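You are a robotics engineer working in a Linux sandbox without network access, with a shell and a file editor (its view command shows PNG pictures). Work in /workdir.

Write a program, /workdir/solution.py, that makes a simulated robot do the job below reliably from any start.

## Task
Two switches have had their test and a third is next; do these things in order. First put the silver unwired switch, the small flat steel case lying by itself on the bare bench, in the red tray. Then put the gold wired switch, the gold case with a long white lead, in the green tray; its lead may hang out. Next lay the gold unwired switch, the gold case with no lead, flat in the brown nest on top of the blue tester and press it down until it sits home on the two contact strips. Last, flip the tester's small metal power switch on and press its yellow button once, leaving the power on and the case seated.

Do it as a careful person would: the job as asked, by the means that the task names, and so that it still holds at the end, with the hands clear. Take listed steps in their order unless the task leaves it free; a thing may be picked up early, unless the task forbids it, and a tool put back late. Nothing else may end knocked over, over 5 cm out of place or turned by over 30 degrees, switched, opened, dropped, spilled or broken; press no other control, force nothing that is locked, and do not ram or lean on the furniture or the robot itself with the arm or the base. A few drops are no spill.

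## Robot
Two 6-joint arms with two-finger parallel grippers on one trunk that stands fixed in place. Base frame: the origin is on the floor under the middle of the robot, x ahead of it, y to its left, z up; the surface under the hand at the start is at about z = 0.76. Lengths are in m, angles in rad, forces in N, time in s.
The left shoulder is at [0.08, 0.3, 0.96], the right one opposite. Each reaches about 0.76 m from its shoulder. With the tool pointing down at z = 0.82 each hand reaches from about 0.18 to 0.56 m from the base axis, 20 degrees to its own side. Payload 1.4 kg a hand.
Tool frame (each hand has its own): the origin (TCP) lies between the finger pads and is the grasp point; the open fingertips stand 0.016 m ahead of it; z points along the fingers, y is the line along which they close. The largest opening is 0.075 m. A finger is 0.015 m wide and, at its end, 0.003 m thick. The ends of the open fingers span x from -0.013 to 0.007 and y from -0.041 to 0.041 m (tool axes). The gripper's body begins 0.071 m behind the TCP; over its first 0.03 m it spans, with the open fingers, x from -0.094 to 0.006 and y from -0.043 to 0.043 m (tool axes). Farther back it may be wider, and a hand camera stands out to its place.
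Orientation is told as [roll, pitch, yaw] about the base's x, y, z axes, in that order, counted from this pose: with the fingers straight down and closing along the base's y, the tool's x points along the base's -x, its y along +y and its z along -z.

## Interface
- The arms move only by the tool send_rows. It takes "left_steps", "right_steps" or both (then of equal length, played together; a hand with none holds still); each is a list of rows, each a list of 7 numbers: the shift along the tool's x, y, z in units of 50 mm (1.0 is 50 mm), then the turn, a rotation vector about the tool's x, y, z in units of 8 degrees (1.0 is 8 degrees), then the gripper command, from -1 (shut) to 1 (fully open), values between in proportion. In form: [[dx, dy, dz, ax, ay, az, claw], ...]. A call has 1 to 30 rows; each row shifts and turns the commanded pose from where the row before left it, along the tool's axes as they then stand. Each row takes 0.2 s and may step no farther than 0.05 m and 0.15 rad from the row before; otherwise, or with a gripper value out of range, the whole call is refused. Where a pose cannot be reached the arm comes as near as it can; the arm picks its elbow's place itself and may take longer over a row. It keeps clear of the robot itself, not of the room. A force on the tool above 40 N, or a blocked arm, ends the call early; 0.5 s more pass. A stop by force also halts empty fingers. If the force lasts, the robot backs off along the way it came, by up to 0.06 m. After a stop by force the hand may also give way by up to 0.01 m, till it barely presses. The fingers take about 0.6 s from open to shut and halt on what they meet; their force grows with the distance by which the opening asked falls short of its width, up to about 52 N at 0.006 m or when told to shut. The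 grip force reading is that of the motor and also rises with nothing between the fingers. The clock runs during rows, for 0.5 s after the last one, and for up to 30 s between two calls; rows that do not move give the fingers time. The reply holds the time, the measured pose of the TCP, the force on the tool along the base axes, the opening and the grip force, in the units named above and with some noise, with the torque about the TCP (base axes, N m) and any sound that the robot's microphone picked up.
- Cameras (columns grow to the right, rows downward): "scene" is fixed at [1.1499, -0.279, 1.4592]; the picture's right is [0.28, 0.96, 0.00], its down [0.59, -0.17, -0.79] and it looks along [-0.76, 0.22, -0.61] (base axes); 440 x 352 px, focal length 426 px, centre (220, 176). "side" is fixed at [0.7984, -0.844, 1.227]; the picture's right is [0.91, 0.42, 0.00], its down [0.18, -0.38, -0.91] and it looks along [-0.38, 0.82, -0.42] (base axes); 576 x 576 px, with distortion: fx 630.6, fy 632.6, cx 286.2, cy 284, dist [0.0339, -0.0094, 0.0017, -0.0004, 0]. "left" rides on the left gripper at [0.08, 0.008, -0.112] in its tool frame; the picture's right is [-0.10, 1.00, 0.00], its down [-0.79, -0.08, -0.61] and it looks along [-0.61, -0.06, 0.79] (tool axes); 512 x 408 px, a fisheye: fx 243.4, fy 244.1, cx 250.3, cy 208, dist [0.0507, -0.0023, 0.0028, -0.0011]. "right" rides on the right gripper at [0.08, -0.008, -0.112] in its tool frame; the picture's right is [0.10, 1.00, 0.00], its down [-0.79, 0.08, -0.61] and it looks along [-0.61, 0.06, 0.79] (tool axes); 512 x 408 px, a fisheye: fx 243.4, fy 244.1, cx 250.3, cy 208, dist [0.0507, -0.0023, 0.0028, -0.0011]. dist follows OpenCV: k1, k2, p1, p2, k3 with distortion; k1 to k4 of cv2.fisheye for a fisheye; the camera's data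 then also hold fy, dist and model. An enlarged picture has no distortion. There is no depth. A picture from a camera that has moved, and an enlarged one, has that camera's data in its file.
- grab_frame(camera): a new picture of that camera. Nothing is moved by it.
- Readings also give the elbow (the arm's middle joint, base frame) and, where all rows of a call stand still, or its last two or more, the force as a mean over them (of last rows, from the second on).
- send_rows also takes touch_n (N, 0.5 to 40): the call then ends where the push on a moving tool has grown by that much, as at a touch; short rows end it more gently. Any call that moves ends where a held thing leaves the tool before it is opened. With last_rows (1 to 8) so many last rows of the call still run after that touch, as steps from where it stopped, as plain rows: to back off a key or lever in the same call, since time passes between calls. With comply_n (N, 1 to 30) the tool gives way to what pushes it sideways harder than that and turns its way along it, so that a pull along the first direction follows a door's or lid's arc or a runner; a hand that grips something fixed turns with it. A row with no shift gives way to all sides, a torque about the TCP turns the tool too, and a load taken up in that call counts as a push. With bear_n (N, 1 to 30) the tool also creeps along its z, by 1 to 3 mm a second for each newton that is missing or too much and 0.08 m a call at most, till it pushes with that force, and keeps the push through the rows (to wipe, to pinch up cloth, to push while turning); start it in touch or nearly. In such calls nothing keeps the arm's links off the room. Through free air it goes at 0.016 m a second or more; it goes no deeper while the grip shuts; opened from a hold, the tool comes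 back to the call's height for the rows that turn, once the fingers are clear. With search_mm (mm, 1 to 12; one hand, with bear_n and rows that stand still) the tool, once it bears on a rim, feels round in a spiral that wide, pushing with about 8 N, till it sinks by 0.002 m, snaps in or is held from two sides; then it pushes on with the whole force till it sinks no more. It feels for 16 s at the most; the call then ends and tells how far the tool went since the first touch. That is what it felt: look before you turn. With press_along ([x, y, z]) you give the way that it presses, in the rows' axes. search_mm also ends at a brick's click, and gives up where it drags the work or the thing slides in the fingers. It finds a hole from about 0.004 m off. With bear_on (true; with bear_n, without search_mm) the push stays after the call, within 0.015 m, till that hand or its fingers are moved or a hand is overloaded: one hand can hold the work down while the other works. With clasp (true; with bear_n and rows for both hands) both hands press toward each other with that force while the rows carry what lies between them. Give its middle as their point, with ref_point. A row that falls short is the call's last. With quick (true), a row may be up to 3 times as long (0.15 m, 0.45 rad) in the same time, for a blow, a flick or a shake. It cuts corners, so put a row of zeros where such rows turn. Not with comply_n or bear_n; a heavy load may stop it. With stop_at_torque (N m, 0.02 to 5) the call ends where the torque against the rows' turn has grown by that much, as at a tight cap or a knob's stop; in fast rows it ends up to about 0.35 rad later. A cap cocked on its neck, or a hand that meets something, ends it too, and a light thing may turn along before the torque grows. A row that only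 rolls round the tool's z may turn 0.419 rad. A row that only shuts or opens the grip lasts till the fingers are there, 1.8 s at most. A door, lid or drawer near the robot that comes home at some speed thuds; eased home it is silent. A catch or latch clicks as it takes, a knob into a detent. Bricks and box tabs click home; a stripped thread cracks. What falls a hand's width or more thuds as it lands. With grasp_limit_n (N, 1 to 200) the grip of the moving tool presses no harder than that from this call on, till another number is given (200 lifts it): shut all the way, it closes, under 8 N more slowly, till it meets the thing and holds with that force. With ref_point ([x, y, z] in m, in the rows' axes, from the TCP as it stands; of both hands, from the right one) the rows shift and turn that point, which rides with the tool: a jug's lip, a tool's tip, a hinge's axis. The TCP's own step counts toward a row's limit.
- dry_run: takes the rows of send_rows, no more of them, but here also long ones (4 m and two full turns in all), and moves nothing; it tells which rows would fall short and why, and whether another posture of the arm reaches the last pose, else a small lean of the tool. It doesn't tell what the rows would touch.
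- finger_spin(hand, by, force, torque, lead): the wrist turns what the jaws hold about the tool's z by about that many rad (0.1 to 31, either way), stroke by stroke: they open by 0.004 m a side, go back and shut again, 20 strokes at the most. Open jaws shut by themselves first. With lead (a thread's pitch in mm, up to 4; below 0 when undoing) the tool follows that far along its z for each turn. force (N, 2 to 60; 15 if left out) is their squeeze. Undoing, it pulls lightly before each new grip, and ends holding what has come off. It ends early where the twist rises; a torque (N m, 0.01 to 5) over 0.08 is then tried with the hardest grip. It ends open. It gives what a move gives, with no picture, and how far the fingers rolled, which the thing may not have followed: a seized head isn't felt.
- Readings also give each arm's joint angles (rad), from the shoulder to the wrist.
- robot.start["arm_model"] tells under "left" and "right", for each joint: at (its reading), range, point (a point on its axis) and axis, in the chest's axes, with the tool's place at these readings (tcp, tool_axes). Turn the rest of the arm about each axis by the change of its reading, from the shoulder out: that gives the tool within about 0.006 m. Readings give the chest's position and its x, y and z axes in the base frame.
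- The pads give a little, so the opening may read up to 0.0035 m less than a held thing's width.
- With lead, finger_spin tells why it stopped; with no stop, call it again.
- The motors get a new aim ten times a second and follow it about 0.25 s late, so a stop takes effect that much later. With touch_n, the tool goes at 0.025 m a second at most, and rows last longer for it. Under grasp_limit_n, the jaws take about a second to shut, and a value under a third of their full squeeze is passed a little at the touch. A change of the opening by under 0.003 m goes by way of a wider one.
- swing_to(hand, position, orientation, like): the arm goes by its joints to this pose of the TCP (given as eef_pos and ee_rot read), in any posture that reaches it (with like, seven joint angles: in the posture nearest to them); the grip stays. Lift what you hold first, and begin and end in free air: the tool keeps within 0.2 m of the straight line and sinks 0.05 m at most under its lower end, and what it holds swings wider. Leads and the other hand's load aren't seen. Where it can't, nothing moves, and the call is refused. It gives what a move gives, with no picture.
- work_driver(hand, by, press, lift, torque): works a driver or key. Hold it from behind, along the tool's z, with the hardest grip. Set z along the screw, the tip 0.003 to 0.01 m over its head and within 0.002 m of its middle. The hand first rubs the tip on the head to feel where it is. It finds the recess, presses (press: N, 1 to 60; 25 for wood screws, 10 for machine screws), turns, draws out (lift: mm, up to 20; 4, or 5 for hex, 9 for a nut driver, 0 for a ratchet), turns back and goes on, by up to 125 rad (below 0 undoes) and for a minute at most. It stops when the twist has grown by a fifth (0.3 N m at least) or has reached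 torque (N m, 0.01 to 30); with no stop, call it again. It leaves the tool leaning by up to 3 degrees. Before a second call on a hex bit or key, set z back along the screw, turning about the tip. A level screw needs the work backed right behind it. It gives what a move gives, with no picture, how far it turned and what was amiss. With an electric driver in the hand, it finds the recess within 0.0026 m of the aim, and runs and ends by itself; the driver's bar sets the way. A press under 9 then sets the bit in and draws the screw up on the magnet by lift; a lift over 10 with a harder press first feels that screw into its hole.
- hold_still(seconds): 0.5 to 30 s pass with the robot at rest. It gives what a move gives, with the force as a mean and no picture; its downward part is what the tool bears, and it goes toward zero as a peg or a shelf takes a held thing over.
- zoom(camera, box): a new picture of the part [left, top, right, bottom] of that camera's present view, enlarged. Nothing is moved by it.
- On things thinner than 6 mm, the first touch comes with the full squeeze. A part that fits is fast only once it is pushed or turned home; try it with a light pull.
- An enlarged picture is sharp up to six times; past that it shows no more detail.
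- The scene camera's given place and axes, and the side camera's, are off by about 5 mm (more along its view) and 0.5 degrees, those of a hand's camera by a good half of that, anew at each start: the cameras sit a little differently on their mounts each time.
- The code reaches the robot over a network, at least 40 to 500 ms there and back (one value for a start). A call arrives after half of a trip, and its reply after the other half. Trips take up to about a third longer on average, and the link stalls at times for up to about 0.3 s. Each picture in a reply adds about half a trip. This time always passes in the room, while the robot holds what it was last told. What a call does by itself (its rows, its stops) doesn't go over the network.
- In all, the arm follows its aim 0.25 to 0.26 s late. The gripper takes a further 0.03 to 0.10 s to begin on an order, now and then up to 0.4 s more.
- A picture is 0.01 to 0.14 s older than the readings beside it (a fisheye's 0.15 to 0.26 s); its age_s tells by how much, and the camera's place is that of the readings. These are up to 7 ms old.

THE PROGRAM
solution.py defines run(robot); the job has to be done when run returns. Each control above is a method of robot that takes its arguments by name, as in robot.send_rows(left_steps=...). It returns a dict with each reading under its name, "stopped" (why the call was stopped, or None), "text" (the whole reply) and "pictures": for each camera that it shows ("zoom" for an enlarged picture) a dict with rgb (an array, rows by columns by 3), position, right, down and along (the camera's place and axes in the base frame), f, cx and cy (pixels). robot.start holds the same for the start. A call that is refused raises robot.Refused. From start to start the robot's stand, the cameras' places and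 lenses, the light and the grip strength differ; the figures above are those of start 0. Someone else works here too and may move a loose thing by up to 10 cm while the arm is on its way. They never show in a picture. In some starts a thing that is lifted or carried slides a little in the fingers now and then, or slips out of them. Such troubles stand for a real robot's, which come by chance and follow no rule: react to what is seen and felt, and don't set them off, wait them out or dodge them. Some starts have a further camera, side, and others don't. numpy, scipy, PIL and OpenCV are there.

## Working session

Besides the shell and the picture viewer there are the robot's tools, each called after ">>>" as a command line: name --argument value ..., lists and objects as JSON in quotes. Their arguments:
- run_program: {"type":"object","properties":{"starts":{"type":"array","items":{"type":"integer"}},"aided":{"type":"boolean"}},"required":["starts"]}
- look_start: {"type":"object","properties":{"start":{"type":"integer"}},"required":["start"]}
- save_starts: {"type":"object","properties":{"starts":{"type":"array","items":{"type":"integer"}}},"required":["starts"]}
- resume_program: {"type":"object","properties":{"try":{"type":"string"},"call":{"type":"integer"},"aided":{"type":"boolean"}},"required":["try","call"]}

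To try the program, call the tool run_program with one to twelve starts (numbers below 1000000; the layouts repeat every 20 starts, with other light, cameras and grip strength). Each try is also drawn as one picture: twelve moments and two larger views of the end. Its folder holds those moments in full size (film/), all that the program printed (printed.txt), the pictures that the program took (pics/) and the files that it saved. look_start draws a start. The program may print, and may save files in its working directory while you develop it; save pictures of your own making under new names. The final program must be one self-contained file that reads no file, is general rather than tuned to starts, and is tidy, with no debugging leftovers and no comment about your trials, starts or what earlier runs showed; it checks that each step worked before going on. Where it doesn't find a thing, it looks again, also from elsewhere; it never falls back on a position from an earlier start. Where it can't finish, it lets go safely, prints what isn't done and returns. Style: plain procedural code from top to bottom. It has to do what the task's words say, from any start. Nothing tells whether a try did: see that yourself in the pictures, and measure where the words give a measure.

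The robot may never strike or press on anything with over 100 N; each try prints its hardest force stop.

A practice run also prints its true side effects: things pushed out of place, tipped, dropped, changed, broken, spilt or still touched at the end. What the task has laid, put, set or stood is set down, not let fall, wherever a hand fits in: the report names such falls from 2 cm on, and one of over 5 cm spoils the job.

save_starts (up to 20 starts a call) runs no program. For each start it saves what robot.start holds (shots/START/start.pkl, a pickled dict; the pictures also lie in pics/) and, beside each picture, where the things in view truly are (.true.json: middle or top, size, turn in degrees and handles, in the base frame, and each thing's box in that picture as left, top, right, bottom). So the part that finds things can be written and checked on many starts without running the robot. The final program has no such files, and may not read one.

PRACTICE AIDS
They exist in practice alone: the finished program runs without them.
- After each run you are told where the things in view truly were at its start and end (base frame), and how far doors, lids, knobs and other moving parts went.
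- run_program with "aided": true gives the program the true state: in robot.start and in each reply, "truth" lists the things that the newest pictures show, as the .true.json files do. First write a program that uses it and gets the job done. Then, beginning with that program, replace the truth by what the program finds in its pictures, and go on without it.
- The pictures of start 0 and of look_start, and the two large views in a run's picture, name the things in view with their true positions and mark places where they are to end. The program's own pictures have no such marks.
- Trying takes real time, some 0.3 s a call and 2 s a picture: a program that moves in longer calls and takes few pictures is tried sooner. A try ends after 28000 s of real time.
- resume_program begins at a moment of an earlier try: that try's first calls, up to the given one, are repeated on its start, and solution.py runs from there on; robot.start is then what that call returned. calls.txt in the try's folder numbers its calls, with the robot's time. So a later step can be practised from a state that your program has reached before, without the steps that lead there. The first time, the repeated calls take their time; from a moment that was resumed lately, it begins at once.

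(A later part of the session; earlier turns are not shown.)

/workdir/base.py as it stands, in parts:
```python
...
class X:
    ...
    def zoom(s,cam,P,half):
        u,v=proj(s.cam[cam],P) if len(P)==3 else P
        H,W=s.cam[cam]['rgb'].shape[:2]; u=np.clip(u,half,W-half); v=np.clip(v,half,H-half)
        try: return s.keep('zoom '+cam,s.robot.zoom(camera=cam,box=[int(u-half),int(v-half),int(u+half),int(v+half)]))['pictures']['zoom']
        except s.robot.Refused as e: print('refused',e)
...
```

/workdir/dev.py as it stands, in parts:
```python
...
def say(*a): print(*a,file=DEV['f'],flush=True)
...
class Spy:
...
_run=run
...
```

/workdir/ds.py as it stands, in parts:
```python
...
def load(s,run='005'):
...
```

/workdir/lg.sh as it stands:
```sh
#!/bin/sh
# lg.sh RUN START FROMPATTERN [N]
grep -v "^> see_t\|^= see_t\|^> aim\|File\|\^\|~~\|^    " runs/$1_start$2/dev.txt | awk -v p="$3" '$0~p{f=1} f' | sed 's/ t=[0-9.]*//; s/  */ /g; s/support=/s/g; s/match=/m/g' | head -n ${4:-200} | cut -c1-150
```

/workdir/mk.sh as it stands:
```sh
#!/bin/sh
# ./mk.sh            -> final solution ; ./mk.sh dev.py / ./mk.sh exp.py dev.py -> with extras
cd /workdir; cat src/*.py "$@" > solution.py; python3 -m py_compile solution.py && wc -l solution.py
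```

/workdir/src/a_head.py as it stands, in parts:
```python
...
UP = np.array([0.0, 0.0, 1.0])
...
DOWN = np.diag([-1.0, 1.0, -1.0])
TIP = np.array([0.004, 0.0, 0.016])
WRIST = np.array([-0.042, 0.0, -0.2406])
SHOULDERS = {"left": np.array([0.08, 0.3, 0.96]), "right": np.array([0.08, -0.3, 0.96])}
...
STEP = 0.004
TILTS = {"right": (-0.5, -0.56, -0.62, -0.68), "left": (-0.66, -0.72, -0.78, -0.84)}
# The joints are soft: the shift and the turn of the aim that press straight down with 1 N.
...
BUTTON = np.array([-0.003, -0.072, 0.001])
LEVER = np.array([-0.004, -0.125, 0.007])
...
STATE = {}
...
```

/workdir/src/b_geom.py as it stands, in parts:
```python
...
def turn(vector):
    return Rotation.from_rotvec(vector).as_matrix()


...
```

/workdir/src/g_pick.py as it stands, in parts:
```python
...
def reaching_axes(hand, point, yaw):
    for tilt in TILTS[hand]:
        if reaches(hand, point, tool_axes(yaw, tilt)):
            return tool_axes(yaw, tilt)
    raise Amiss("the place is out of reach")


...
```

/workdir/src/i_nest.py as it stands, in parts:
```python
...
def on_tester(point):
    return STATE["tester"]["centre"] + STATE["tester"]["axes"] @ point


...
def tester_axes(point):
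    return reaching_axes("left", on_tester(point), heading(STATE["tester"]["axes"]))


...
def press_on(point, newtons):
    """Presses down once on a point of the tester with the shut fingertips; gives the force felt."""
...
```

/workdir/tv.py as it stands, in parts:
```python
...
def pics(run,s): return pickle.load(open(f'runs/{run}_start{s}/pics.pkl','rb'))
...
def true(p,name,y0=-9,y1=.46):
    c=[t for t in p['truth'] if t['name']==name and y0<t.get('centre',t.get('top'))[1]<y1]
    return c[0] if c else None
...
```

```bash
cd /workdir && cat src/h_tray.py src/i_nest.py src/j_run.py dev.py
```

```text
# ---------------------------------------------------------------- the trays

def see_tray(colour):
    return spot_tray(look("right"), colour, STATE["right"]["bench"])


def find_tray(colour, near=None):
    """A tray seen whole; a glimpse of it tells where to look next."""
    for cam in lookouts("right", near):
        tray = spot_tray(cam, colour, STATE["right"]["bench"])
        if tray and tray["whole"] < 0.8 and next(lookouts("right", tray["centre"]), None):
            tray = see_tray(colour)
        if tray and tray["whole"] > 0.5:
            return tray
    raise Amiss(f"the {colour} tray was not found")


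def bring_over_tray(colour, tray):
    """Carries the held case just over the tray's rim to its middle; gives the tray as it stands."""
    clear = STATE["right"]["bench"] + TRAY_HEIGHT + 0.015
    for _ in range(4):
        rise("right", clear)
        over = np.r_[tray["centre"][:2], clear + 0.008]
        go("right", over, reaching_axes("right", tray["centre"], 0), within=0.02)
        tray = see_tray(colour) or find_tray(colour, tray["centre"])
        if np.linalg.norm((tray["centre"] - tips("right"))[:2]) < 0.015:
            return tray
    raise Amiss(f"the hand did not get over the {colour} tray")


def lies_in(tray, case):
    off = tray["axes"].T @ (case["centre"] - tray["centre"])
    return bool(np.all(np.abs(off[:2]) < TRAY) and off[2] < TRAY_HEIGHT - 0.01)


def put_in_tray(metal, wired, colour):
    tray = STATE[colour] = find_tray(colour, STATE[colour]["centre"] if colour in STATE else None)
    if not STATE["right"]["loaded"]:
        case = find_case("right", metal, wired)
        if lies_in(tray, case):
            return
        pick("right", metal, case)
    tray = STATE[colour] = bring_over_tray(colour, tray)
    set_down("right", tray["centre"] + 0.003 * UP)
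    case = see_case("right", metal, {"centre": STATE["right"]["case at"] + CASE[2] * UP,
                                     "axes": np.eye(3)}, 0.025)
    if not lies_in(see_tray(colour) or find_tray(colour, tray["centre"]), case):
        raise Amiss(f"the case is not in the {colour} tray")


# ---------------------------------------------------------------- the tester

def on_tester(point):
    return STATE["tester"]["centre"] + STATE["tester"]["axes"] @ point


def from_nest(point):
    return STATE["tester"]["axes"].T @ (point - STATE["tester"]["centre"])


def tester_axes(point):
    return reaching_axes("left", on_tester(point), heading(STATE["tester"]["axes"]))


def find_tester():
    near = STATE["tester"] and on_tester(np.array([-0.1, -0.03, 0]))
    for cam in lookouts("left", near):
        tester = spot_tester(cam)
        if tester and tester["support"] > 0.6:
            STATE["tester"] = take_as_level("left", {**tester, "seen from": pose("left")[0]})
            return
    raise Amiss("the tester was not found")


def see_tester(close=None):
    """Looks at the tester once more, from the left hand over it."""
    cams = [look("left")] + ([close] if close else [])
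    seen = fit_tester(cams, STATE["tester"]["centre"], STATE["tester"]["axes"])
    if seen is None or seen["support"] < 0.55:
        seen = spot_tester(cams[0])
    if seen is None or seen["support"] < 0.5:
        raise Amiss("the tester is not in view")
    STATE["tester"] = {**seen, "seen from": pose("left")[0]}


def aim_at_nest(distances):
    """Where the left fingertips must go for the held case to lie in the pocket.

    The case's distance from the camera is hard to see, so distances gathers it from every look.
    """
    square = turn(UP * heading(pose("left")[1]))
    middle = tips("left") + CASE[2] * UP
    close = look_closely("left", middle - 0.006 * UP, 0.033)
    poses = [square @ turn([0, tilt, 0]) for tilt in (-0.3, -0.15, 0, 0.15, 0.3)]
    case = fit_case(close, "gold", middle, poses, 0.01, "held")
    if case is None:
        raise Amiss("the case is not seen between the fingers")
    sight = case["centre"] - close["position"]
    distances.append(np.linalg.norm(sight))
    centre = close["position"] + unit(sight) * np.median(distances[-3:])
    see_tester(close)
    return tips("left") + on_tester(CASE[2] * UP) - centre


def lay_in_nest():
    """Carries the held case over the nest, steers it down to the pocket and lets go.

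    The fingers would jam in the pocket, so they open just above its rim.
    """
    before, distances, height = STATE["tester"], [], RIM_Z + 0.002
    rise("left", before["centre"][2] + 0.02)
    go("left", before["centre"] + 0.035 * UP, tester_axes(0.035 * UP))
    see_tester()
    STATE["tester"] = take_as_still("left", before, take_as_level("left", STATE["tester"]))
    for _ in range(5):
        goal = aim_at_nest(distances)
        go("left", goal + 0.042 * UP, tester_axes(0.035 * UP))
        shift("left", np.r_[(goal - tips("left"))[:2], -0.012])
        for stage in (0.027, 0.019):
            descend("left", goal, stage)
            goal = aim_at_nest(distances)
        descend("left", goal, height)
        if np.all(np.abs(goal + height * UP - tips("left")) < 0.0015):
            grip("left", width("left") + 0.006)
            if width("left") > 2 * CASE[1] + 0.002:
                rise("left", goal[2] + 0.035)
                return
            close_on_case("left")
        rise("left", goal[2] + 0.025)
    raise Amiss("the case could not be brought over the pocket")


def see_in_nest():
    """The gold case on the nest, or None, and whether it lies flat in the pocket."""
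    close = look_closely("left", on_tester(np.zeros(3)), 0.035)
    see_tester(close)
    poses = [STATE["tester"]["axes"] @ axes for axes in flat_poses((-0.3, -0.15, 0, 0.15, 0.3))]
    case = fit_case(close, "gold", on_tester(CASE[2] * UP), poses, 0.012, "sunk")
    if case is None:
        return None, False
    flat = lean(STATE["tester"]["axes"].T @ case["axes"]) < 0.07
    return case, flat and bool(np.all(np.abs(from_nest(case["centre"])[:2]) < 0.0042))


def hover_over(point, axes, opening):
    rise("left", on_tester(point)[2] + 0.03)
    go("left", on_tester(point) + 0.042 * UP, axes, opening)
    see_tester()


def come_down_on(point, axes, opening):
    """Brings the left fingertips straight down to a point of the tester."""
    for _ in range(4):
        hover_over(point, axes, opening)
        spot = on_tester(point)
        shift("left", np.r_[(spot - tips("left"))[:2], -0.016])
        descend("left", spot, 0.008)
        if np.abs(spot - tips("left"))[:2].max() < 0.0025:
            descend("left", spot, 0.001)
            return
    raise Amiss("the fingers could not be brought to the place")


def press_on(point, newtons):
    """Presses down once on a point of the tester with the shut fingertips; gives the force felt."""
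    # The aim goes back as it goes down, so the tips start a little ahead.
    come_down_on(point + (0.0015, 0, 0), tester_axes(point + 0.04 * UP), 0)
    felt = press("left", newtons)
    rise("left", on_tester(point)[2] + 0.035)
    return felt


def take_gold_case():
    """Picks up the gold unwired case by its ends, turning it on the bench first if need be."""
    for _ in range(3):
        case = find_case("left", "gold", False)
        pick("left", "gold", case)
        if width("left") > 0.0205:
            return
        point, yaw = tips("left"), heading(pose("left")[1])
        rise("left", point[2] + 0.015)
        yaw -= 0.8 * np.sign(wrap(heading(case["axes"]), np.pi))
        go("left", point + 0.03 * UP, reaching_axes("left", point, yaw))
        set_down("left", point)
    raise Amiss("the case could not be gripped by its ends")


def seat_in_nest():
    find_tester()
    if not STATE["left"]["loaded"]:
        take_gold_case()
    lay_in_nest()
    case, seated = see_in_nest()
    if case is None:
        raise Amiss("the case is not in the nest")
    if press_on(from_nest(case["centre"]) + CASE[2] * UP, 10) < 5:
        raise Amiss("the press on the case was not felt")
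    case, seated = see_in_nest()
    if not seated:
        raise Amiss("the case does not sit home")


def display_shows_text():
    """Whether the tester's display, blank without power, has dark letters on it."""
    xs, ys = (np.interp(np.linspace(0.15, 0.85, count), (0, 1), span)
              for count, span in zip((30, 150), DISPLAY))
    points = np.array([on_tester(np.array([x, y, DISPLAY_Z])) for x in xs for y in ys])
    close = look_closely("left", points.mean(0), 0.06)
    green = sample(close["rgb"][..., 1].astype(np.float32), project(close, points))
    return np.mean(green < 0.6 * np.nanpercentile(green, 80)) > 0.04


def switch_on():
    """Pinches the power switch's lever and pushes it over till it clicks."""
    axes = tester_axes(LEVER + (0.025, 0, 0))
    hover_over(LEVER, axes, 0.02)
    if display_shows_text():
        return
    come_down_on(LEVER, axes, 0.02)
    grip("left", 0)
    if not 0.003 < width("left") < 0.012:
        raise Amiss("the fingers did not close on the power switch")
    STATE["heard"] = False
    for _ in range(13):
        if not STATE["heard"]:
            shift("left", STATE["tester"]["axes"] @ [STEP, 0, STEP / 2], axes)
    grip("left", 0.02)
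    hover_over(LEVER, axes, 0.02)
    if not display_shows_text():
        raise Amiss("the display stays blank")


def push_button():
    STATE["heard"] = False
    press_on(BUTTON, 5)
    if not STATE["heard"]:
        raise Amiss("the button did not click")


# ---------------------------------------------------------------- the job

def back_off(hand):
    """Gets the hand free after a step went amiss; a held case stays held."""
    if not STATE[hand]["loaded"] and width(hand) > 0.002:
        grip(hand, max(width(hand), 0.02))
    rise(hand, min(tips(hand)[2] + 0.05, BENCH_Z + 0.12))


def withdraw(hand):
    """Puts a case that is still held back where it was taken, and takes the hand out of the way."""
    if STATE[hand]["loaded"]:
        point = STATE[hand]["taken from"]
        go(hand, np.r_[point[:2], tips(hand)[2]], pose(hand)[1], within=0.02)
        set_down(hand, point)
    rise(hand, BENCH_Z + 0.13)
    rest = np.array([0.4, SHOULDERS[hand][1], BENCH_Z + 0.18])
    go(hand, rest, tool_axes(0, -0.4), within=0.04)


def attempt(step, *args):
    """Whether a step worked; what went amiss is printed."""
    try:
        step(*args)
    except (Amiss, STATE["robot"].Refused) as trouble:
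        print(f"{step.__name__}: {trouble}")
        return False
    return True


def run(robot):
    begin(robot)
    for hand in SHOULDERS:
        attempt(find_fingertips, hand)
    job = [
        ("silver unwired switch in the red tray", "right", put_in_tray, "silver", False, "red"),
        ("gold wired switch in the green tray", "right", put_in_tray, "gold", True, "green"),
        ("gold unwired switch seated in the nest", "left", seat_in_nest),
        ("power switch on", "left", switch_on),
        ("yellow button pressed", "left", push_button),
    ]
    while job:
        _, hand, *step = job[0]
        STATE[hand]["case at"] = None
        for _ in range(6):
            if attempt(*step):
                job.pop(0)
                break
            attempt(back_off, hand)
        else:
            print("Not done:", "; ".join(name for name, *_ in job))
            break
    for hand in SHOULDERS:
        attempt(withdraw, hand)
# ---- dev hooks
import pickle, time, traceback
np.set_printoptions(precision=4,suppress=True,linewidth=200)
DEV=dict(f=open('dev.txt','w'),pics=[],n=0,truth=None)
def say(*a): print(*a,file=DEV['f'],flush=True)
def rvd(A): return np.degrees(Rotation.from_matrix(A).as_rotvec()).round(1)
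def brief(v):
    if isinstance(v,dict) and 'centre' in v: return f"<{(v['centre']*1000).round(1)} {rvd(v['axes'])} "+' '.join(f'{k}={v[k]:.2f}' for k in('support','match','whole') if k in v)+'>'
    if isinstance(v,dict): return 'cam'
    if isinstance(v,np.ndarray) and v.shape==(3,): return str((v*1000).round(1))
    if isinstance(v,np.ndarray) and v.shape==(3,3): return 'R'+str(rvd(v@DOWN))
    if isinstance(v,(list,tuple)): return '['+' '.join(brief(x) for x in v[:4])+']'
    if isinstance(v,float): return '%.4f'%v
    return str(v)
def truths(r,hand):
    t=r.get('truth')
    if not t: return ''
    t=t if isinstance(t,list) else t['things']; DEV['truth']=t; o=[]
    for x in t:
        if x['name'] in('unwired switch','wired switch') and x['centre'][1]<.46 and (x['centre'][1]>.08)==(hand=='left'): o.append(f"{x['name'][:3]}{[round(v*1000) for v in x['centre']]} y{x['yaw']:.0f} t{x['tilt']}")
        if x['name'] in('tester power switch','test button') and abs(x['now']-(-18 if 'sw' in x['name'] else 0))>1e-4: o.append(f"{x['name'][-6:]}={x['now']}")
    return ' '.join(o)
class Spy:
    def __init__(s,robot): s.robot=robot; s.start=robot.start; s.Refused=robot.Refused
    def __getattr__(s,name):
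        def call(**k):
            r=getattr(s.robot,name)(**k); DEV['n']+=1
            if name=='send_rows':
                h='left' if 'left_steps' in k else 'right'
                extra=[l for l in r['text'].split('\n') if not l.startswith(('left_','right_','chest','t:')) and 'allow a turn' not in l]
                say(f"  {DEV['n']} {h[0]} t={r['t']} p={(np.array(r[h+'_eef_pos'])*1000).round(1)} r={np.degrees(r[h+'_ee_rot']).round(1)} F={np.round(r.get(h+'_mean force',r[h+'_wrist_force']),1)} w={r[h+'_grip_width']*1000:.1f}",r['stopped'] or '',*extra)
            elif 'pictures' in r:
                say(f"  {DEV['n']} {name} #{len(DEV['pics'])}",truths(r,k.get('camera')))
                for c in r['pictures'].values(): DEV['pics'].append({'cam':corrected(k['camera'],c) if k['camera'] in SHOULDERS else c,'pose':pose(k['camera']) if k['camera'] in SHOULDERS else None,'truth':DEV['truth'],'n':DEV['n']})
            return r
        return call
def spy(name,enter=False):
    f=globals()[name]
    def g(*a,**k):
        if enter: say('>',name,*map(brief,a))
        try: r=f(*a,**k)
        except Amiss as e:
            if enter: say('!',name,e)
            raise
        if r is not None or not enter: say('=',name,brief(r))
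        return r
    g.__name__=name; globals()[name]=g
for n in 'fit_case spot_tester spot_tray has_lead take_as_level take_as_still'.split(): spy(n)
for n in 'find_fingertips find_case pick lower_onto press find_tray put_in_tray bring_over_tray set_down find_tester lay_in_nest aim_at_nest see_in_nest press_on seat_in_nest take_gold_case switch_on display_shows_text push_button back_off withdraw come_down_on'.split():
    if n in globals(): spy(n,True)
_run=run
def run(robot):
    try:
        _run(Spy(robot)); say('offsets',*[brief(STATE[h]['offset'])+str(rvd(STATE[h]['twist'])) for h in SHOULDERS])
    except Exception: say(traceback.format_exc()); print(traceback.format_exc()[-150:])
    finally:
        for p in DEV['pics']:
            p['cam']={k:v for k,v in p['cam'].items() if k not in('tones','gold','silver')}
        pickle.dump(DEV['pics'],open('pics.pkl','wb'))
```

```bash
cd /workdir && cat kin.py tv.py show.py; ls runs/011_start2 runs/011_start2/film; ./lg.sh 011 2 "> see_in_nest" 140
```

```text
import numpy as np,pickle
from scipy.spatial.transform import Rotation as Rot
from scipy.optimize import least_squares
R0=np.diag([-1.,1.,-1.])
def ori(r,p,y): return Rot.from_euler('xyz',[r,p,y]).as_matrix()@R0
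def fk(m,q):
    p=np.array(m['tcp']);R=np.array(m['tool_axes']).T
    for i in range(6,-1,-1):
        Q=Rot.from_rotvec(np.array(m['axis'][i])*(q[i]-m['at'][i])).as_matrix()
        p=Q@(p-m['point'][i])+m['point'][i];R=Q@R
    return p+[0,0,0.96],R
I=[0,1,3,4,5,6]
def ik(m,p,R):
    def f(x):
        q=np.zeros(7);q[I]=x;a,B=fk(m,q)
        return np.r_[a-p,0.2*Rot.from_matrix(R.T@B).as_rotvec()]
    rg=np.array(m['range'])[I]
    s=least_squares(f,np.array(m['at'])[I],bounds=(rg[:,0],rg[:,1]))
    return s.x,np.linalg.norm(s.fun)
if __name__=='__main__':
    M=pickle.load(open('shots/0/start.pkl','rb'))['arm_model']
    for h,p in [('left',[.65,.232,.85]),('left',[.65,.232,.89]),('left',[.645,.107,.86]),('left',[.645,.107,.90]),('left',[.51,.23,.78]),('left',[.61,.23,.78]),('right',[.55,-.13,.78]),('right',[.55,-.13,.86]),('right',[.57,-.34,.78]),('right',[.67,-.34,.78]),('right',[.43,-.05,.78]),('right',[.43,-.05,.86])]:
        print(h,p)
        for pit in (0,-.1,-.2,-.3,-.4,-.5,-.6):
            q,e=ik(M[h],np.array(p),ori(0,pit,0)); print('   ',pit,q.round(2),round(e,4))
from ds import *
import glob,time
for f in sorted(glob.glob('src/[a-e]_*.py')): exec(open(f).read())
def draw(c,f,col=(255,0,255)):
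    m=c['rgb'].copy()
    if f is not None:
        _,px,_,o=case_in_picture(c,f['centre'],f['axes'])
        for u in px[o].reshape(-1,2): cv2.circle(m,(int(round(u[0])),int(round(u[1]))),1,col,-1)
    return m
FLAT=[turn([0,0,a]) for a in np.radians(np.arange(-90,90,10))]
def pics(run,s): return pickle.load(open(f'runs/{run}_start{s}/pics.pkl','rb'))
def rvd(A): return np.degrees(Rotation.from_matrix(A).as_rotvec()).round(1)
def true(p,name,y0=-9,y1=.46):
    c=[t for t in p['truth'] if t['name']==name and y0<t.get('centre',t.get('top'))[1]<y1]
    return c[0] if c else None
def drawT(m,c,T):
    for u in project(c,tester_edges()[0]@T['axes'].T+T['centre']):
        if abs(u).max()<2000: cv2.circle(m,(int(round(u[0])),int(round(u[1]))),1,(0,0,255),-1)
    return m
from tv import *
import sys
P=pics(sys.argv[1],sys.argv[2]); ii=[int(a) for a in sys.argv[5:]]
sheet([P[i]['cam']['rgb'] for i in ii],int(sys.argv[3]),int(sys.argv[4]),labels=ii)
runs/011_start2:
calls.txt
dev.txt
film
film.png
pics
pics.pkl
printed.txt
solution.py

runs/011_start2/film:
00_0s.png
01_22s.png
02_40s.png
03_59s.png
04_77s.png
05_94s.png
06_119s.png
07_141s.png
08_166s.png
09_198s.png
10_233s.png
11_260s.png
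> see_in_nest
 150 zoom #42 unw[599, 331, 834] y-90 t0
 151 grab_frame #43 unw[599, 331, 834] y-90 t0
= fit_case <[601.3 333.2 831.8] [ 0.8 -3.6 0.2] s0.86 m0.89>
= see_in_nest [<[601.3 333.2 831.8] [ 0.8 -3.6 0.2] s0.86 m0.89> True]
> press_on [-1. -0.7 8. ] 10
> come_down_on [ 0.5 -0.7 8. ] R[ -0.1 -37.8 -0.4] 0
 152 l p=[597.5 333. 897.9] r=[ -1.2 -35.7 -0.1] F=[ 5.8 -0.2 0. ] w=0.2 
 153 grab_frame #44 unw[599, 331, 834] y-90 t0
 154 l p=[596. 334.1 887.9] r=[ -1.1 -36. 0. ] F=[4.3 0.3 1.1] w=0.2 
 155 l p=[595.7 333.8 885.6] r=[ -1.1 -36.2 -0.1] F=[ 2.2 -0.2 2. ] w=0.2 
 156 l p=[595.6 333.4 882.5] r=[ -1.1 -36.3 -0.1] F=[2.9 0.1 1.8] w=0.2 
 157 l p=[595. 334. 879.2] r=[ -1.1 -36.5 -0.1] F=[4. 0.3 1.2] w=0.2 
 158 l p=[595.3 333.4 876.7] r=[ -1.1 -36.8 -0.1] F=[ 3.1 -0.3 1.4] w=0.2 
 159 l p=[595.6 333.4 875.2] r=[ -1.1 -37. -0.1] F=[ 0.4 -0. 2.1] w=0.2 
 160 l p=[595.3 333.1 871.5] r=[ -1. -37.1 -0.2] F=[ 0.4 -0.2 2.2] w=0.2 
 161 l p=[594.9 333.2 867.7] r=[ -1.1 -37. -0.2] F=[ 0.2 -0.1 2.1] w=0.2 
 162 l p=[595.4 333. 864.2] r=[ -1. -37.1 -0.2] F=[ 0.6 -0. 2.5] w=0.2 
 163 l p=[595. 333.5 859.2] r=[ -1.1 -37. -0.1] F=[1.8 0.4 1.8] w=0.2 
 164 l p=[594.6 333.1 856.7] r=[ -1.1 -37. -0.2] F=[-1.7 0. 1.5] w=0.2 
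 165 l p=[595.2 333.4 853.8] r=[ -1. -37.1 -0.2] F=[0. 0.1 1.9] w=0.2 
 166 l p=[595.3 333.3 849.5] r=[ -1.1 -37.1 -0.2] F=[-0.8 0.2 2.2] w=0.2 
> press left 10
 167 l p=[594.6 333.6 845. ] r=[ -0.8 -37.1 -0.4] F=[-2.4 -0.8 13. ] w=0.2 
 168 l p=[591.1 333.1 851.2] r=[ -1.1 -35.1 -0.3] F=[-0.7 -0.2 -2.7] w=0.2 
= press 12.9800
 169 l p=[591.6 332.8 891.5] r=[ -1.1 -35.2 -0.3] F=[ 1.1 0. -2.7] w=0.2 
= press_on 12.9800
> see_in_nest
 170 zoom #45 unw[601, 331, 834] y-90 t0
 171 grab_frame #46 unw[601, 331, 834] y-90 t0
= fit_case <[603. 332.4 831.4] [ 0.7 -3.6 -0.1] s0.84 m0.88>
= see_in_nest [<[603. 332.4 831.4] [ 0.7 -3.6 -0.1] s0.84 m0.88> True]
> switch_on
 172 l p=[593.4 208.1 908.3] r=[ -1.5 -37.2 -0.2] F=[-2.6 0.5 0.5] w=19.9 
 173 l p=[590.8 208.3 890.7] r=[ -1.1 -35.3 -0.3] F=[-3. 0.7 0.1] w=19.9 
 174 grab_frame #47 unw[601, 331, 834] y-90 t0
> display_shows_text
 175 zoom #48 unw[601, 331, 834] y-90 t0
= display_shows_text False
> come_down_on [ -4. -125. 7.] R[ -0.1 -37.8 -0.4] 0.0200
 176 l p=[590.7 208.3 890.7] r=[ -1.1 -35.3 -0.3] F=[0.9 0.5 0.5] w=19.9 
 177 grab_frame #49 unw[601, 331, 834] y-90 t0
 178 l p=[589.7 209.3 878.2] r=[ -1.2 -35.4 -0.2] F=[-0.1 -0.2 2.2] w=19.9 
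 179 l p=[589.7 208.9 874. ] r=[ -1.2 -35.3 -0.3] F=[ 0.1 -0.2 2.1] w=19.9 
 180 l p=[589. 209.5 869.9] r=[ -1.2 -35.3 -0.2] F=[-0. 0. 2.] w=19.9 
 181 l p=[589.4 209.5 866.6] r=[ -1.2 -35.4 -0.2] F=[0.2 0.1 1.9] w=19.9 
 182 l p=[589.7 208.7 862.1] r=[ -1.1 -35.3 -0.3] F=[0.2 0.2 2.3] w=19.9 
 183 l p=[590. 209.3 858.5] r=[ -1.2 -35.4 -0.2] F=[ 0.1 -0.2 2. ] w=19.9 
 184 l p=[589.3 208.8 857. ] r=[ -1.2 -35.3 -0.3] F=[ 0.8 -0.1 1.5] w=19.9 
 185 l p=[590.3 208.6 853.7] r=[ -1.2 -35.4 -0.2] F=[-1.4 0.3 1.8] w=19.9 
 186 l p=[590.4 209.1 850.8] r=[ -1.2 -35.4 -0.2] F=[ 0. -0.3 2.1] w=19.9 
 187 l p=[589.6 210.8 849.4] r=[ -1. -35.3 0.1] F=[0.3 0. 2.5] w=7.7 
 188 l p=[589.6 210.8 849.4] r=[ -1. -35.3 0.1] F=[ 0.6 -0.2 2.7] w=7.7 
 189 l p=[589.9 210.8 849.5] r=[ -0.9 -35. 0.1] F=[-9.2 1.5 0.5] w=7.7 
 190 l p=[590.6 211.4 849.8] r=[ -0.9 -34.5 0. ] F=[-9. 1.6 1.3] w=7.7 
 191 l p=[591.1 211.5 850.2] r=[ -1.2 -34.1 -0.5] F=[-4.4 0.1 2.9] w=7.7 
 192 l p=[591.2 211.4 850.3] r=[ -1.2 -34.2 -0.5] F=[ 0.1 -0.4 3.8] w=7.7 
 193 l p=[593.3 211.1 850.5] r=[ -1.2 -34.8 -0.4] F=[-0. -0.4 3.4] w=7.7 
 194 l p=[593.8 211. 850.4] r=[ -1.2 -34.8 -0.3] F=[-6.7 1.3 1.8] w=7.7 
 195 l p=[596.8 211.6 851. ] r=[ -1.1 -35. -0.3] F=[-8.2 1.2 1.4] w=7.7 
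 196 l p=[600.6 211.9 850.8] r=[ -1.3 -35.3 -0.1] F=[-9.4 0.9 0.4] w=7.7 
 197 l p=[604.5 211.8 850.1] r=[ -1.1 -35.3 -0.1] F=[-11.8 2.1 -0.8] w=7.7 heard: click
 198 l p=[603.6 210.8 850. ] r=[ -1.1 -35.1 -0.2] F=[-0.4 0.1 0.1] w=19.5 left hand out of reach, approached as far as the arm can: row 1 (row 1: the 
 199 l p=[623. 208.4 898.3] r=[ -1.1 -35.1 -0.2] F=[-3.3 0.3 -1.4] w=19.5 
 200 l p=[590.8 211.8 885.3] r=[ -0.9 -34.4 -0.4] F=[ 9.1 -1. 0.3] w=19.5 
 201 grab_frame #50 unw[601, 331, 834] y-90 t0 switch=18.0
> display_shows_text
 202 zoom #51 unw[601, 331, 834] y-90 t0 switch=18.0
= display_shows_text True
> push_button
> press_on [ -3. -72. 1.] 5
> come_down_on [ -1.5 -72. 1. ] R[ -0.3 -37.8 -0.8] 0
 203 l p=[591.3 260.2 884.7] r=[ -1.4 -35.4 -0.1] F=[ 8.4 -0.9 0.1] w=0.1 
 204 grab_frame #52 unw[601, 331, 834] y-90 t0 switch=18.0
 205 l p=[596.4 260.8 883.8] r=[ -1.6 -36.9 -0.1] F=[-1.2 -0.6 1.6] w=0.1 
 206 l p=[594.1 262.3 878.2] r=[ -1.5 -36.6 0. ] F=[ 1.7 -0.6 1.5] w=0.1 
 207 l p=[594.6 263. 876.7] r=[ -1.5 -36.8 0. ] F=[ 0.1 -0.5 1.9] w=0.1 
 208 l p=[593. 262.6 872.7] r=[ -1.5 -36.8 0. ] F=[ 1.1 -0.6 1.6] w=0.1 
 209 l p=[593.4 263. 869.1] r=[ -1.5 -36.8 0. ] F=[-1.6 -0.2 2. ] w=0.1 
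 210 l p=[593.4 262.4 864.9] r=[ -1.5 -36.8 0. ] F=[-0. -0.2 2. ] w=0.1 
 211 l p=[592.7 262.7 860.8] r=[ -1.5 -36.8 0. ] F=[ 0.5 -0.3 2. ] w=0.1 
 212 l p=[593.4 262.6 856.1] r=[ -1.5 -36.8 0. ] F=[ 0.1 -0.2 1.7] w=0.1 
 213 l p=[593.9 262.7 852.9] r=[ -1.5 -36.9 0. ] F=[ 1.1 -0.2 2.4] w=0.1 
 214 l p=[592.5 262.3 850.4] r=[ -1.5 -36.8 0. ] F=[0.9 0.3 1.6] w=0.1 
 215 l p=[593.3 262.7 846.3] r=[ -1.5 -36.8 0. ] F=[-0.6 -0.2 1.9] w=0.1 
 216 l p=[593.2 262.6 843.9] r=[ -1.5 -36.8 0. ] F=[-0.5 -0.2 1.7] w=0.1 
> press left 5
 217 l p=[591.1 262.6 836.7] r=[ -1.5 -36.4 -0.1] F=[-3.3 0.4 5.8] w=0.1 heard: click
 218 l p=[588.6 263. 844.7] r=[ -1.4 -35.3 -0.2] F=[ 1.6 -0.3 -3. ] w=0.1 
= press 5.7800
 219 l p=[589.3 262.7 886.3] r=[ -1.4 -35.3 -0.2] F=[-0.1 -0.2 -2.6] w=0.1 
= press_on 5.7800
> withdraw left
 220 l p=[589.4 263.1 913.9] r=[ -1.4 -35.4 -0.1] F=[ 0.6 0.1 -2.6] w=0.1 
 221 l p=[402.2 300.5 961.9] r=[ -1.3 -21.6 0.4] F=[ 4.5 -0.7 1.6] w=0.1 
> withdraw right
 222 r p=[ 379.5 -301.6 909.5] r=[ -1.9 -23. 1.2] F=[-0.4 -0.3 -2.4] w=34.9 
 223 r p=[ 397.5 -300.3 961.1] r=[ -2. -17.5 1.5] F=[-4.2 -1.1 -1.9] w=34.9 
offsets [-2.5 -2.1 4.4][-1.1 -2.5 0.3] [-3.1 -2.7 1.8][-1.7 -6. 1.3]
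```

View /workdir/runs/011_start2/film.png

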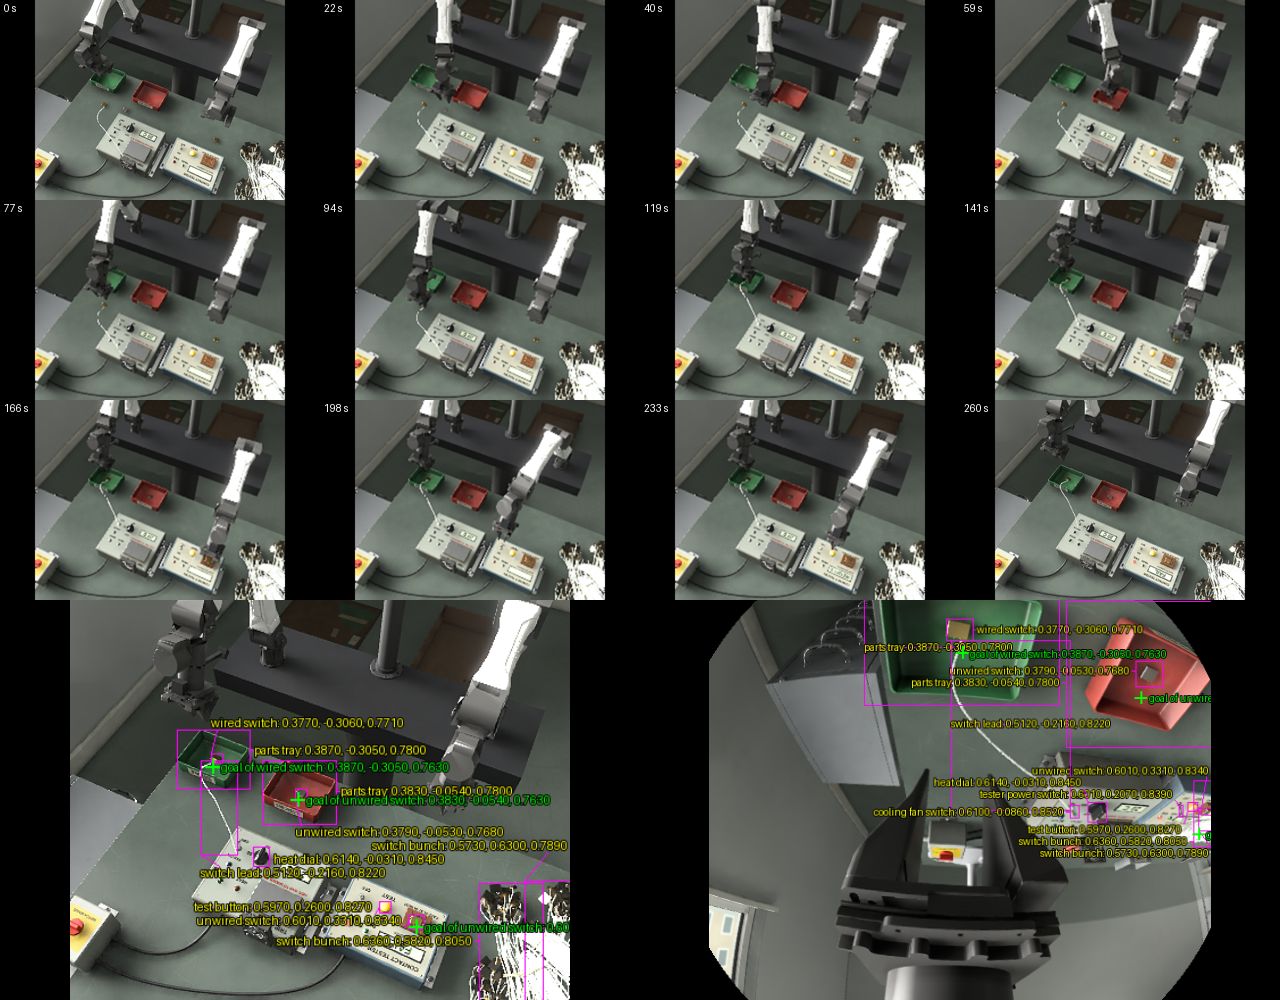

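```bash
cd /workdir && grep -h "out of reach" runs/011_start2/dev.txt | head -3; python3 - <<'E'
import pickle,numpy as np
S=pickle.load(open('shots/0/start.pkl','rb'))
M=S['arm_model']['left']
for k,v in M.items(): print(k,np.round(v,4).tolist())
import json,glob
for s in range(20):
    t=json.load(open(glob.glob(f'shots/{s}/pics/*scene*.true.json')[0]))
    t=t if isinstance(t,list) else t['things']
    for x in t:
        if 'nest' in x['name']: print(s,x['name'],x.get('centre',x.get('top')),x.get('yaw'))
E
```

```text
  198 l t=226.8 p=[603.6 210.8 850. ] r=[ -1.1 -35.1  -0.2] F=[-0.4  0.1  0.1] w=19.5  left hand out of reach, approached as far as the arm can: row 1 (row 1: the arm can't take that pose from this posture; short by 0.0 m and 0.087 rad)
at [-0.0051, 0.466, 0.0, 1.6258, 1.0425, 1.5785, -0.004]
range [[-2.5831, 3.0194], [-1.5359, 2.0595], [0.0, 0.0], [0.0349, 3.0543], [-1.5359, 1.5359], [0.0349, 3.1067], [-2.0595, 2.0595]]
point [[0.06, 0.3, -0.0409], [0.08, 0.3001, 0.0], [0.08, 0.3001, 0.0], [0.1986, 0.3007, 0.2358], [0.441, 0.3019, 0.1659], [0.481, 0.3021, 0.0922], [0.4418, 0.3022, 0.0566]]
axis [[0.0, 0.0, -1.0], [-0.005, 1.0, 0.0], [0.0, 0.0, 0.0], [-0.005, 1.0, 0.0], [-0.005, 1.0, 0.0], [1.0, 0.005, 0.0073], [-0.0073, -0.0078, 0.9999]]Traceback (most recent call last):
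  File "<stdin>", line 4, in <module>
    return _wrapfunc(a, 'round', decimals=decimals, out=out)
    return _wrapit(obj, method, *args, **kwds)
    result = getattr(arr, method)(*args, **kwds)
numpy._core._exceptions._UFuncOutputCastingError: Cannot cast ufunc 'multiply' output from dtype('float64') to dtype('bool') with casting rule 'same_kind'
```

```bash
cd /workdir && python3 - <<'E'
import cv2,numpy as np
ims=[cv2.imread('runs/011_start2/film/'+n) for n in ('10_233s.png','11_260s.png')]
print(ims[0].shape)
h,w=ims[0].shape[:2]
cv2.imwrite('v.png',np.hstack([cv2.resize(cv2.rotate(m[int(h*.66):h,int(w*.48):int(w*.8)],cv2.ROTATE_180),None,fx=3,fy=3,interpolation=cv2.INTER_CUBIC) for m in ims]))
for f in 'a_head b_geom'.split(): exec(open(f'src/{f}.py').read())
def ta(y,t): return turn(UP*y)@turn([0,t,0])@DOWN
for N in ([.65,.232,.83],[.65,.332,.83],[.6,.232,.83]):
  for name,off in(('lever+25',LEVER+(.025,0,0)),('lever hover',LEVER+(0,0,.042)),('button hover',BUTTON+(0,0,.04))):
    p=N+off; d=p-SHOULDERS['left']; y=np.arctan2(d[1],d[0])
    print(N,name,round(y,2),*[[round(float(np.linalg.norm(p+ta(yy,t)@(WRIST-TIP)-SHOULDERS['left'])),3) for t in(-.66,-.72,-.78,-.84,-.9)] for yy in(0,y)])
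E
ls shots/0 shots/0/pics
```

```text
(400, 640, 3)
[0.65, 0.232, 0.83] lever+25 -0.32 [0.519, 0.506, 0.492, 0.479, 0.467] [0.512, 0.497, 0.483, 0.469, 0.455]
[0.65, 0.232, 0.83] lever hover -0.33 [0.508, 0.494, 0.48, 0.466, 0.453] [0.5, 0.485, 0.47, 0.455, 0.441]
[0.65, 0.232, 0.83] button hover -0.24 [0.489, 0.474, 0.46, 0.446, 0.432] [0.484, 0.469, 0.454, 0.439, 0.425]
[0.65, 0.332, 0.83] lever+25 -0.16 [0.491, 0.476, 0.462, 0.448, 0.435] [0.489, 0.474, 0.46, 0.446, 0.432]
[0.65, 0.332, 0.83] lever hover -0.16 [0.479, 0.464, 0.449, 0.434, 0.42] [0.477, 0.461, 0.446, 0.432, 0.417]
[0.65, 0.332, 0.83] button hover -0.07 [0.47, 0.455, 0.44, 0.425, 0.411] [0.469, 0.454, 0.439, 0.424, 0.41]
[0.6, 0.232, 0.83] lever+25 -0.34 [0.475, 0.461, 0.448, 0.435, 0.422] [0.466, 0.451, 0.436, 0.422, 0.408]
[0.6, 0.232, 0.83] lever hover -0.36 [0.464, 0.45, 0.437, 0.423, 0.41] [0.455, 0.44, 0.425, 0.41, 0.395]
[0.6, 0.232, 0.83] button hover -0.26 [0.443, 0.429, 0.414, 0.4, 0.387] [0.438, 0.423, 0.408, 0.393, 0.379]
shots/0:
pics
start.pkl

shots/0/pics:
000_left.json
000_left.png
000_left.true.json
000_right.json
000_right.png
000_right.true.json
000_scene.json
000_scene.png
000_scene.true.json
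000_side.json
000_side.png
000_side.true.json
```

View /workdir/v.png

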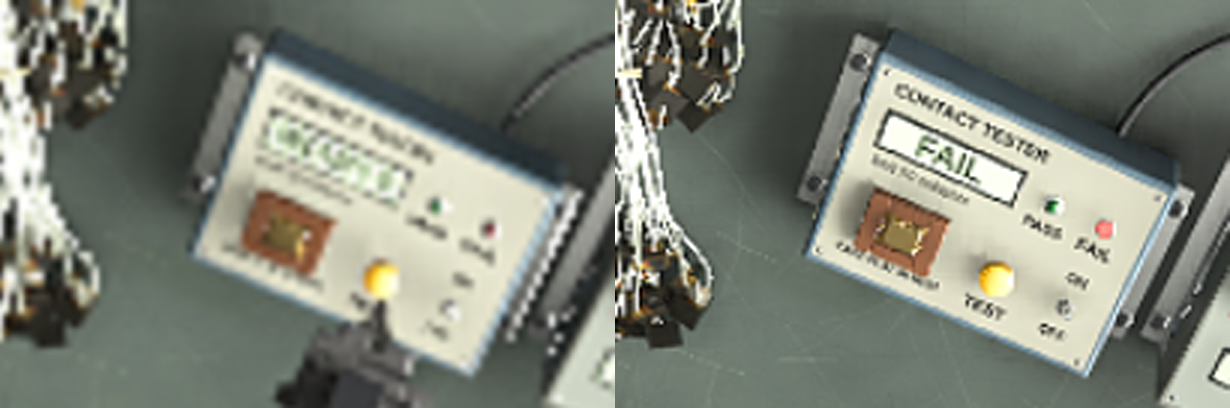

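```bash
cd /workdir && python3 - <<'E'
import json,pickle
t=json.load(open('shots/2/pics/000_left.true.json'))
print(type(t), t.keys() if isinstance(t,dict) else '')
for x in (t if isinstance(t,list) else t['things']): print({k:v for k,v in x.items() if k!='box'})
P=pickle.load(open('runs/011_start2/pics.pkl','rb'))
for x in P[-1]['truth']:
    if 'unw' in x['name'] or 'nest' in x['name'] or 'test' in x['name']: print(x)
E
cat runs/011_start2/printed.txt | head -20; tail -3 runs/011_start2/calls.txt
```

```text
<class 'dict'> dict_keys(['time_s', 'things'])
{'name': 'unwired switch', 'centre': [0.5, -0.13, 0.764], 'size': [0.024, 0.019, 0.008], 'yaw': -90.0, 'tilt': 0, 'foot_top_z': [0.76, 0.768]}
{'name': 'red parts tray', 'top': [0.38, -0.05, 0.763], 'size': [0.136, 0.106], 'yaw': -90.0}
{'name': 'wired switch', 'centre': [0.52, -0.24, 0.764], 'size': [0.024, 0.019, 0.008], 'yaw': -90.0, 'tilt': 0, 'foot_top_z': [0.76, 0.768]}
{'name': 'green parts tray', 'top': [0.38, -0.3, 0.763], 'size': [0.136, 0.106], 'yaw': -90.0}
{'name': 'unwired switch', 'centre': [0.46, 0.33, 0.764], 'size': [0.024, 0.019, 0.008], 'yaw': -90.0, 'tilt': 0, 'foot_top_z': [0.76, 0.768]}
{'name': 'tester nest', 'top': [0.6, 0.332, 0.83], 'size': [0.03, 0.025], 'yaw': -90.0}
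{'name': 'tester power switch', 'centre': [0.593, 0.207, 0.839], 'handles': [[0.591, 0.207, 0.845]], 'moves': 'turns', 'axis': [0.0, 1.0, 0.0], 'pivot': [0.597, 0.207, 0.826], 'now': -18.0, 'shut_open': [-18.0, 18.0]}
{'name': 'test button', 'centre': [0.597, 0.26, 0.827], 'moves': 'slides', 'axis': [0.0, 0.0, -1.0], 'now': -0.0, 'shut_open': [0.0, 0.004]}
{'name': 'parts tray', 'centre': [0.38, -0.3, 0.78], 'size': [0.15, 0.12, 0.04], 'yaw': -90.0, 'tilt': 0, 'foot_top_z': [0.76, 0.8]}
{'name': 'parts tray', 'centre': [0.38, -0.05, 0.78], 'size': [0.15, 0.12, 0.04], 'yaw': -90.0, 'tilt': 0, 'foot_top_z': [0.76, 0.8]}
{'name': 'cooling fan switch', 'centre': [0.61, -0.086, 0.852], 'handles': [[0.608, -0.086, 0.858]], 'moves': 'turns', 'axis': [0.0, 1.0, 0.0], 'pivot': [0.614, -0.086, 0.839], 'now': -18.0, 'shut_open': [-18.0, 18.0]}
{'name': 'switch lead', 'centre': [0.649, -0.141, 0.812], 'corners': [[0.739, 0.004, 0.836], [0.739, 0.004, 0.836], [0.529, -0.234, 0.764], [0.571, -0.238, 0.769]], 'top_z': 0.843}
{'name': 'heat dial', 'centre': [0.614, -0.031, 0.845], 'handles': [[0.614, -0.031, 0.85]], 'moves': 'turns', 'axis': [0.0, 0.0, -1.0], 'pivot': [0.614, -0.031, 0.835], 'now': 0.0, 'shut_open': [0.0, 180.0]}
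{'name': 'wired switch', 'centre': [0.414, 0.649, 0.843], 'size': [0.024, 0.019, 0.008], 'yaw': -47.0, 'tilt': 48, 'foot_top_z': [0.83, 0.855]}
{'name': 'switch bunch', 'centre': [0.636, 0.582, 0.805], 'size': [0.283, 0.448, 0.092], 'yaw': -90.0, 'tilt': 2, 'foot_top_z': [0.751, 0.86]}
{'name': 'switch bunch', 'centre': [0.573, 0.63, 0.789], 'size': [0.142, 0.464, 0.058], 'yaw': -90.0, 'tilt': 0, 'foot_top_z': [0.759, 0.818]}
{'name': 'unwired switch', 'centre': [0.379, -0.053, 0.768], 'size': [0.024, 0.019, 0.008], 'yaw': -91.0, 'tilt': 0, 'foot_top_z': [0.764, 0.772]}
{'name': 'unwired switch', 'centre': [0.601, 0.331, 0.834], 'size': [0.024, 0.019, 0.008], 'yaw': -90.0, 'tilt': 0, 'foot_top_z': [0.83, 0.838]}
{'name': 'tester nest', 'top': [0.6, 0.332, 0.83], 'size': [0.03, 0.025], 'yaw': -90.0}
{'name': 'tester power switch', 'centre': [0.601, 0.207, 0.839], 'handles': [[0.603, 0.207, 0.845]], 'moves': 'turns', 'axis': [0.0, 1.0, 0.0], 'pivot': [0.597, 0.207, 0.826], 'now': 18.0, 'shut_open': [-18.0, 18.0]}
{'name': 'test button', 'centre': [0.597, 0.26, 0.827], 'moves': 'slides', 'axis': [0.0, 0.0, -1.0], 'now': -0.0, 'shut_open': [0.0, 0.004]}
221 256.4 s send_rows
222 258.1 s send_rows
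223 259.7 s send_rows
```

```bash
cd /workdir && python3 - <<'E'
import re
def sub(f,a,b):
    s=open(f).read(); assert s.count(a)==1,(f,a,s.count(a)); open(f,'w').write(s.replace(a,b))
sub('src/a_head.py','"left": (-0.66, -0.72, -0.78, -0.84)}','"left": (-0.66, -0.72, -0.78, -0.84, -0.9)}')
sub('src/i_nest.py','''    axes = tester_axes(LEVER + (0.025, 0, 0))
''','''    end = on_tester(LEVER + (0.02, 0, 0))
    way = end - SHOULDERS["left"]
    axes = reaching_axes("left", end, np.arctan2(way[1], way[0]))
''')
sub('src/i_nest.py','''    STATE["heard"] = False
    press_on(BUTTON, 5)
    if not STATE["heard"]:
''','''    """Presses the yellow button, unless it has clicked already."""
    if not STATE["heard"]:
        press_on(BUTTON, 5)
    if not STATE["heard"]:
''')
sub('src/j_run.py','''        STATE[hand]["case at"] = None
''','''        STATE[hand]["case at"], STATE["heard"] = None, False
''')
s=open('dev.py').read()
s=s.replace("""        _run(Spy(robot)); say(""","""        spy_=Spy(robot); _run(spy_); spy_.grab_frame(camera='scene'); spy_.zoom(camera='scene',box=[220,220,352,352]); say(""")
open('dev.py','w').write(s)
E
./mk.sh dev.py
```

```text
1196 solution.py
```

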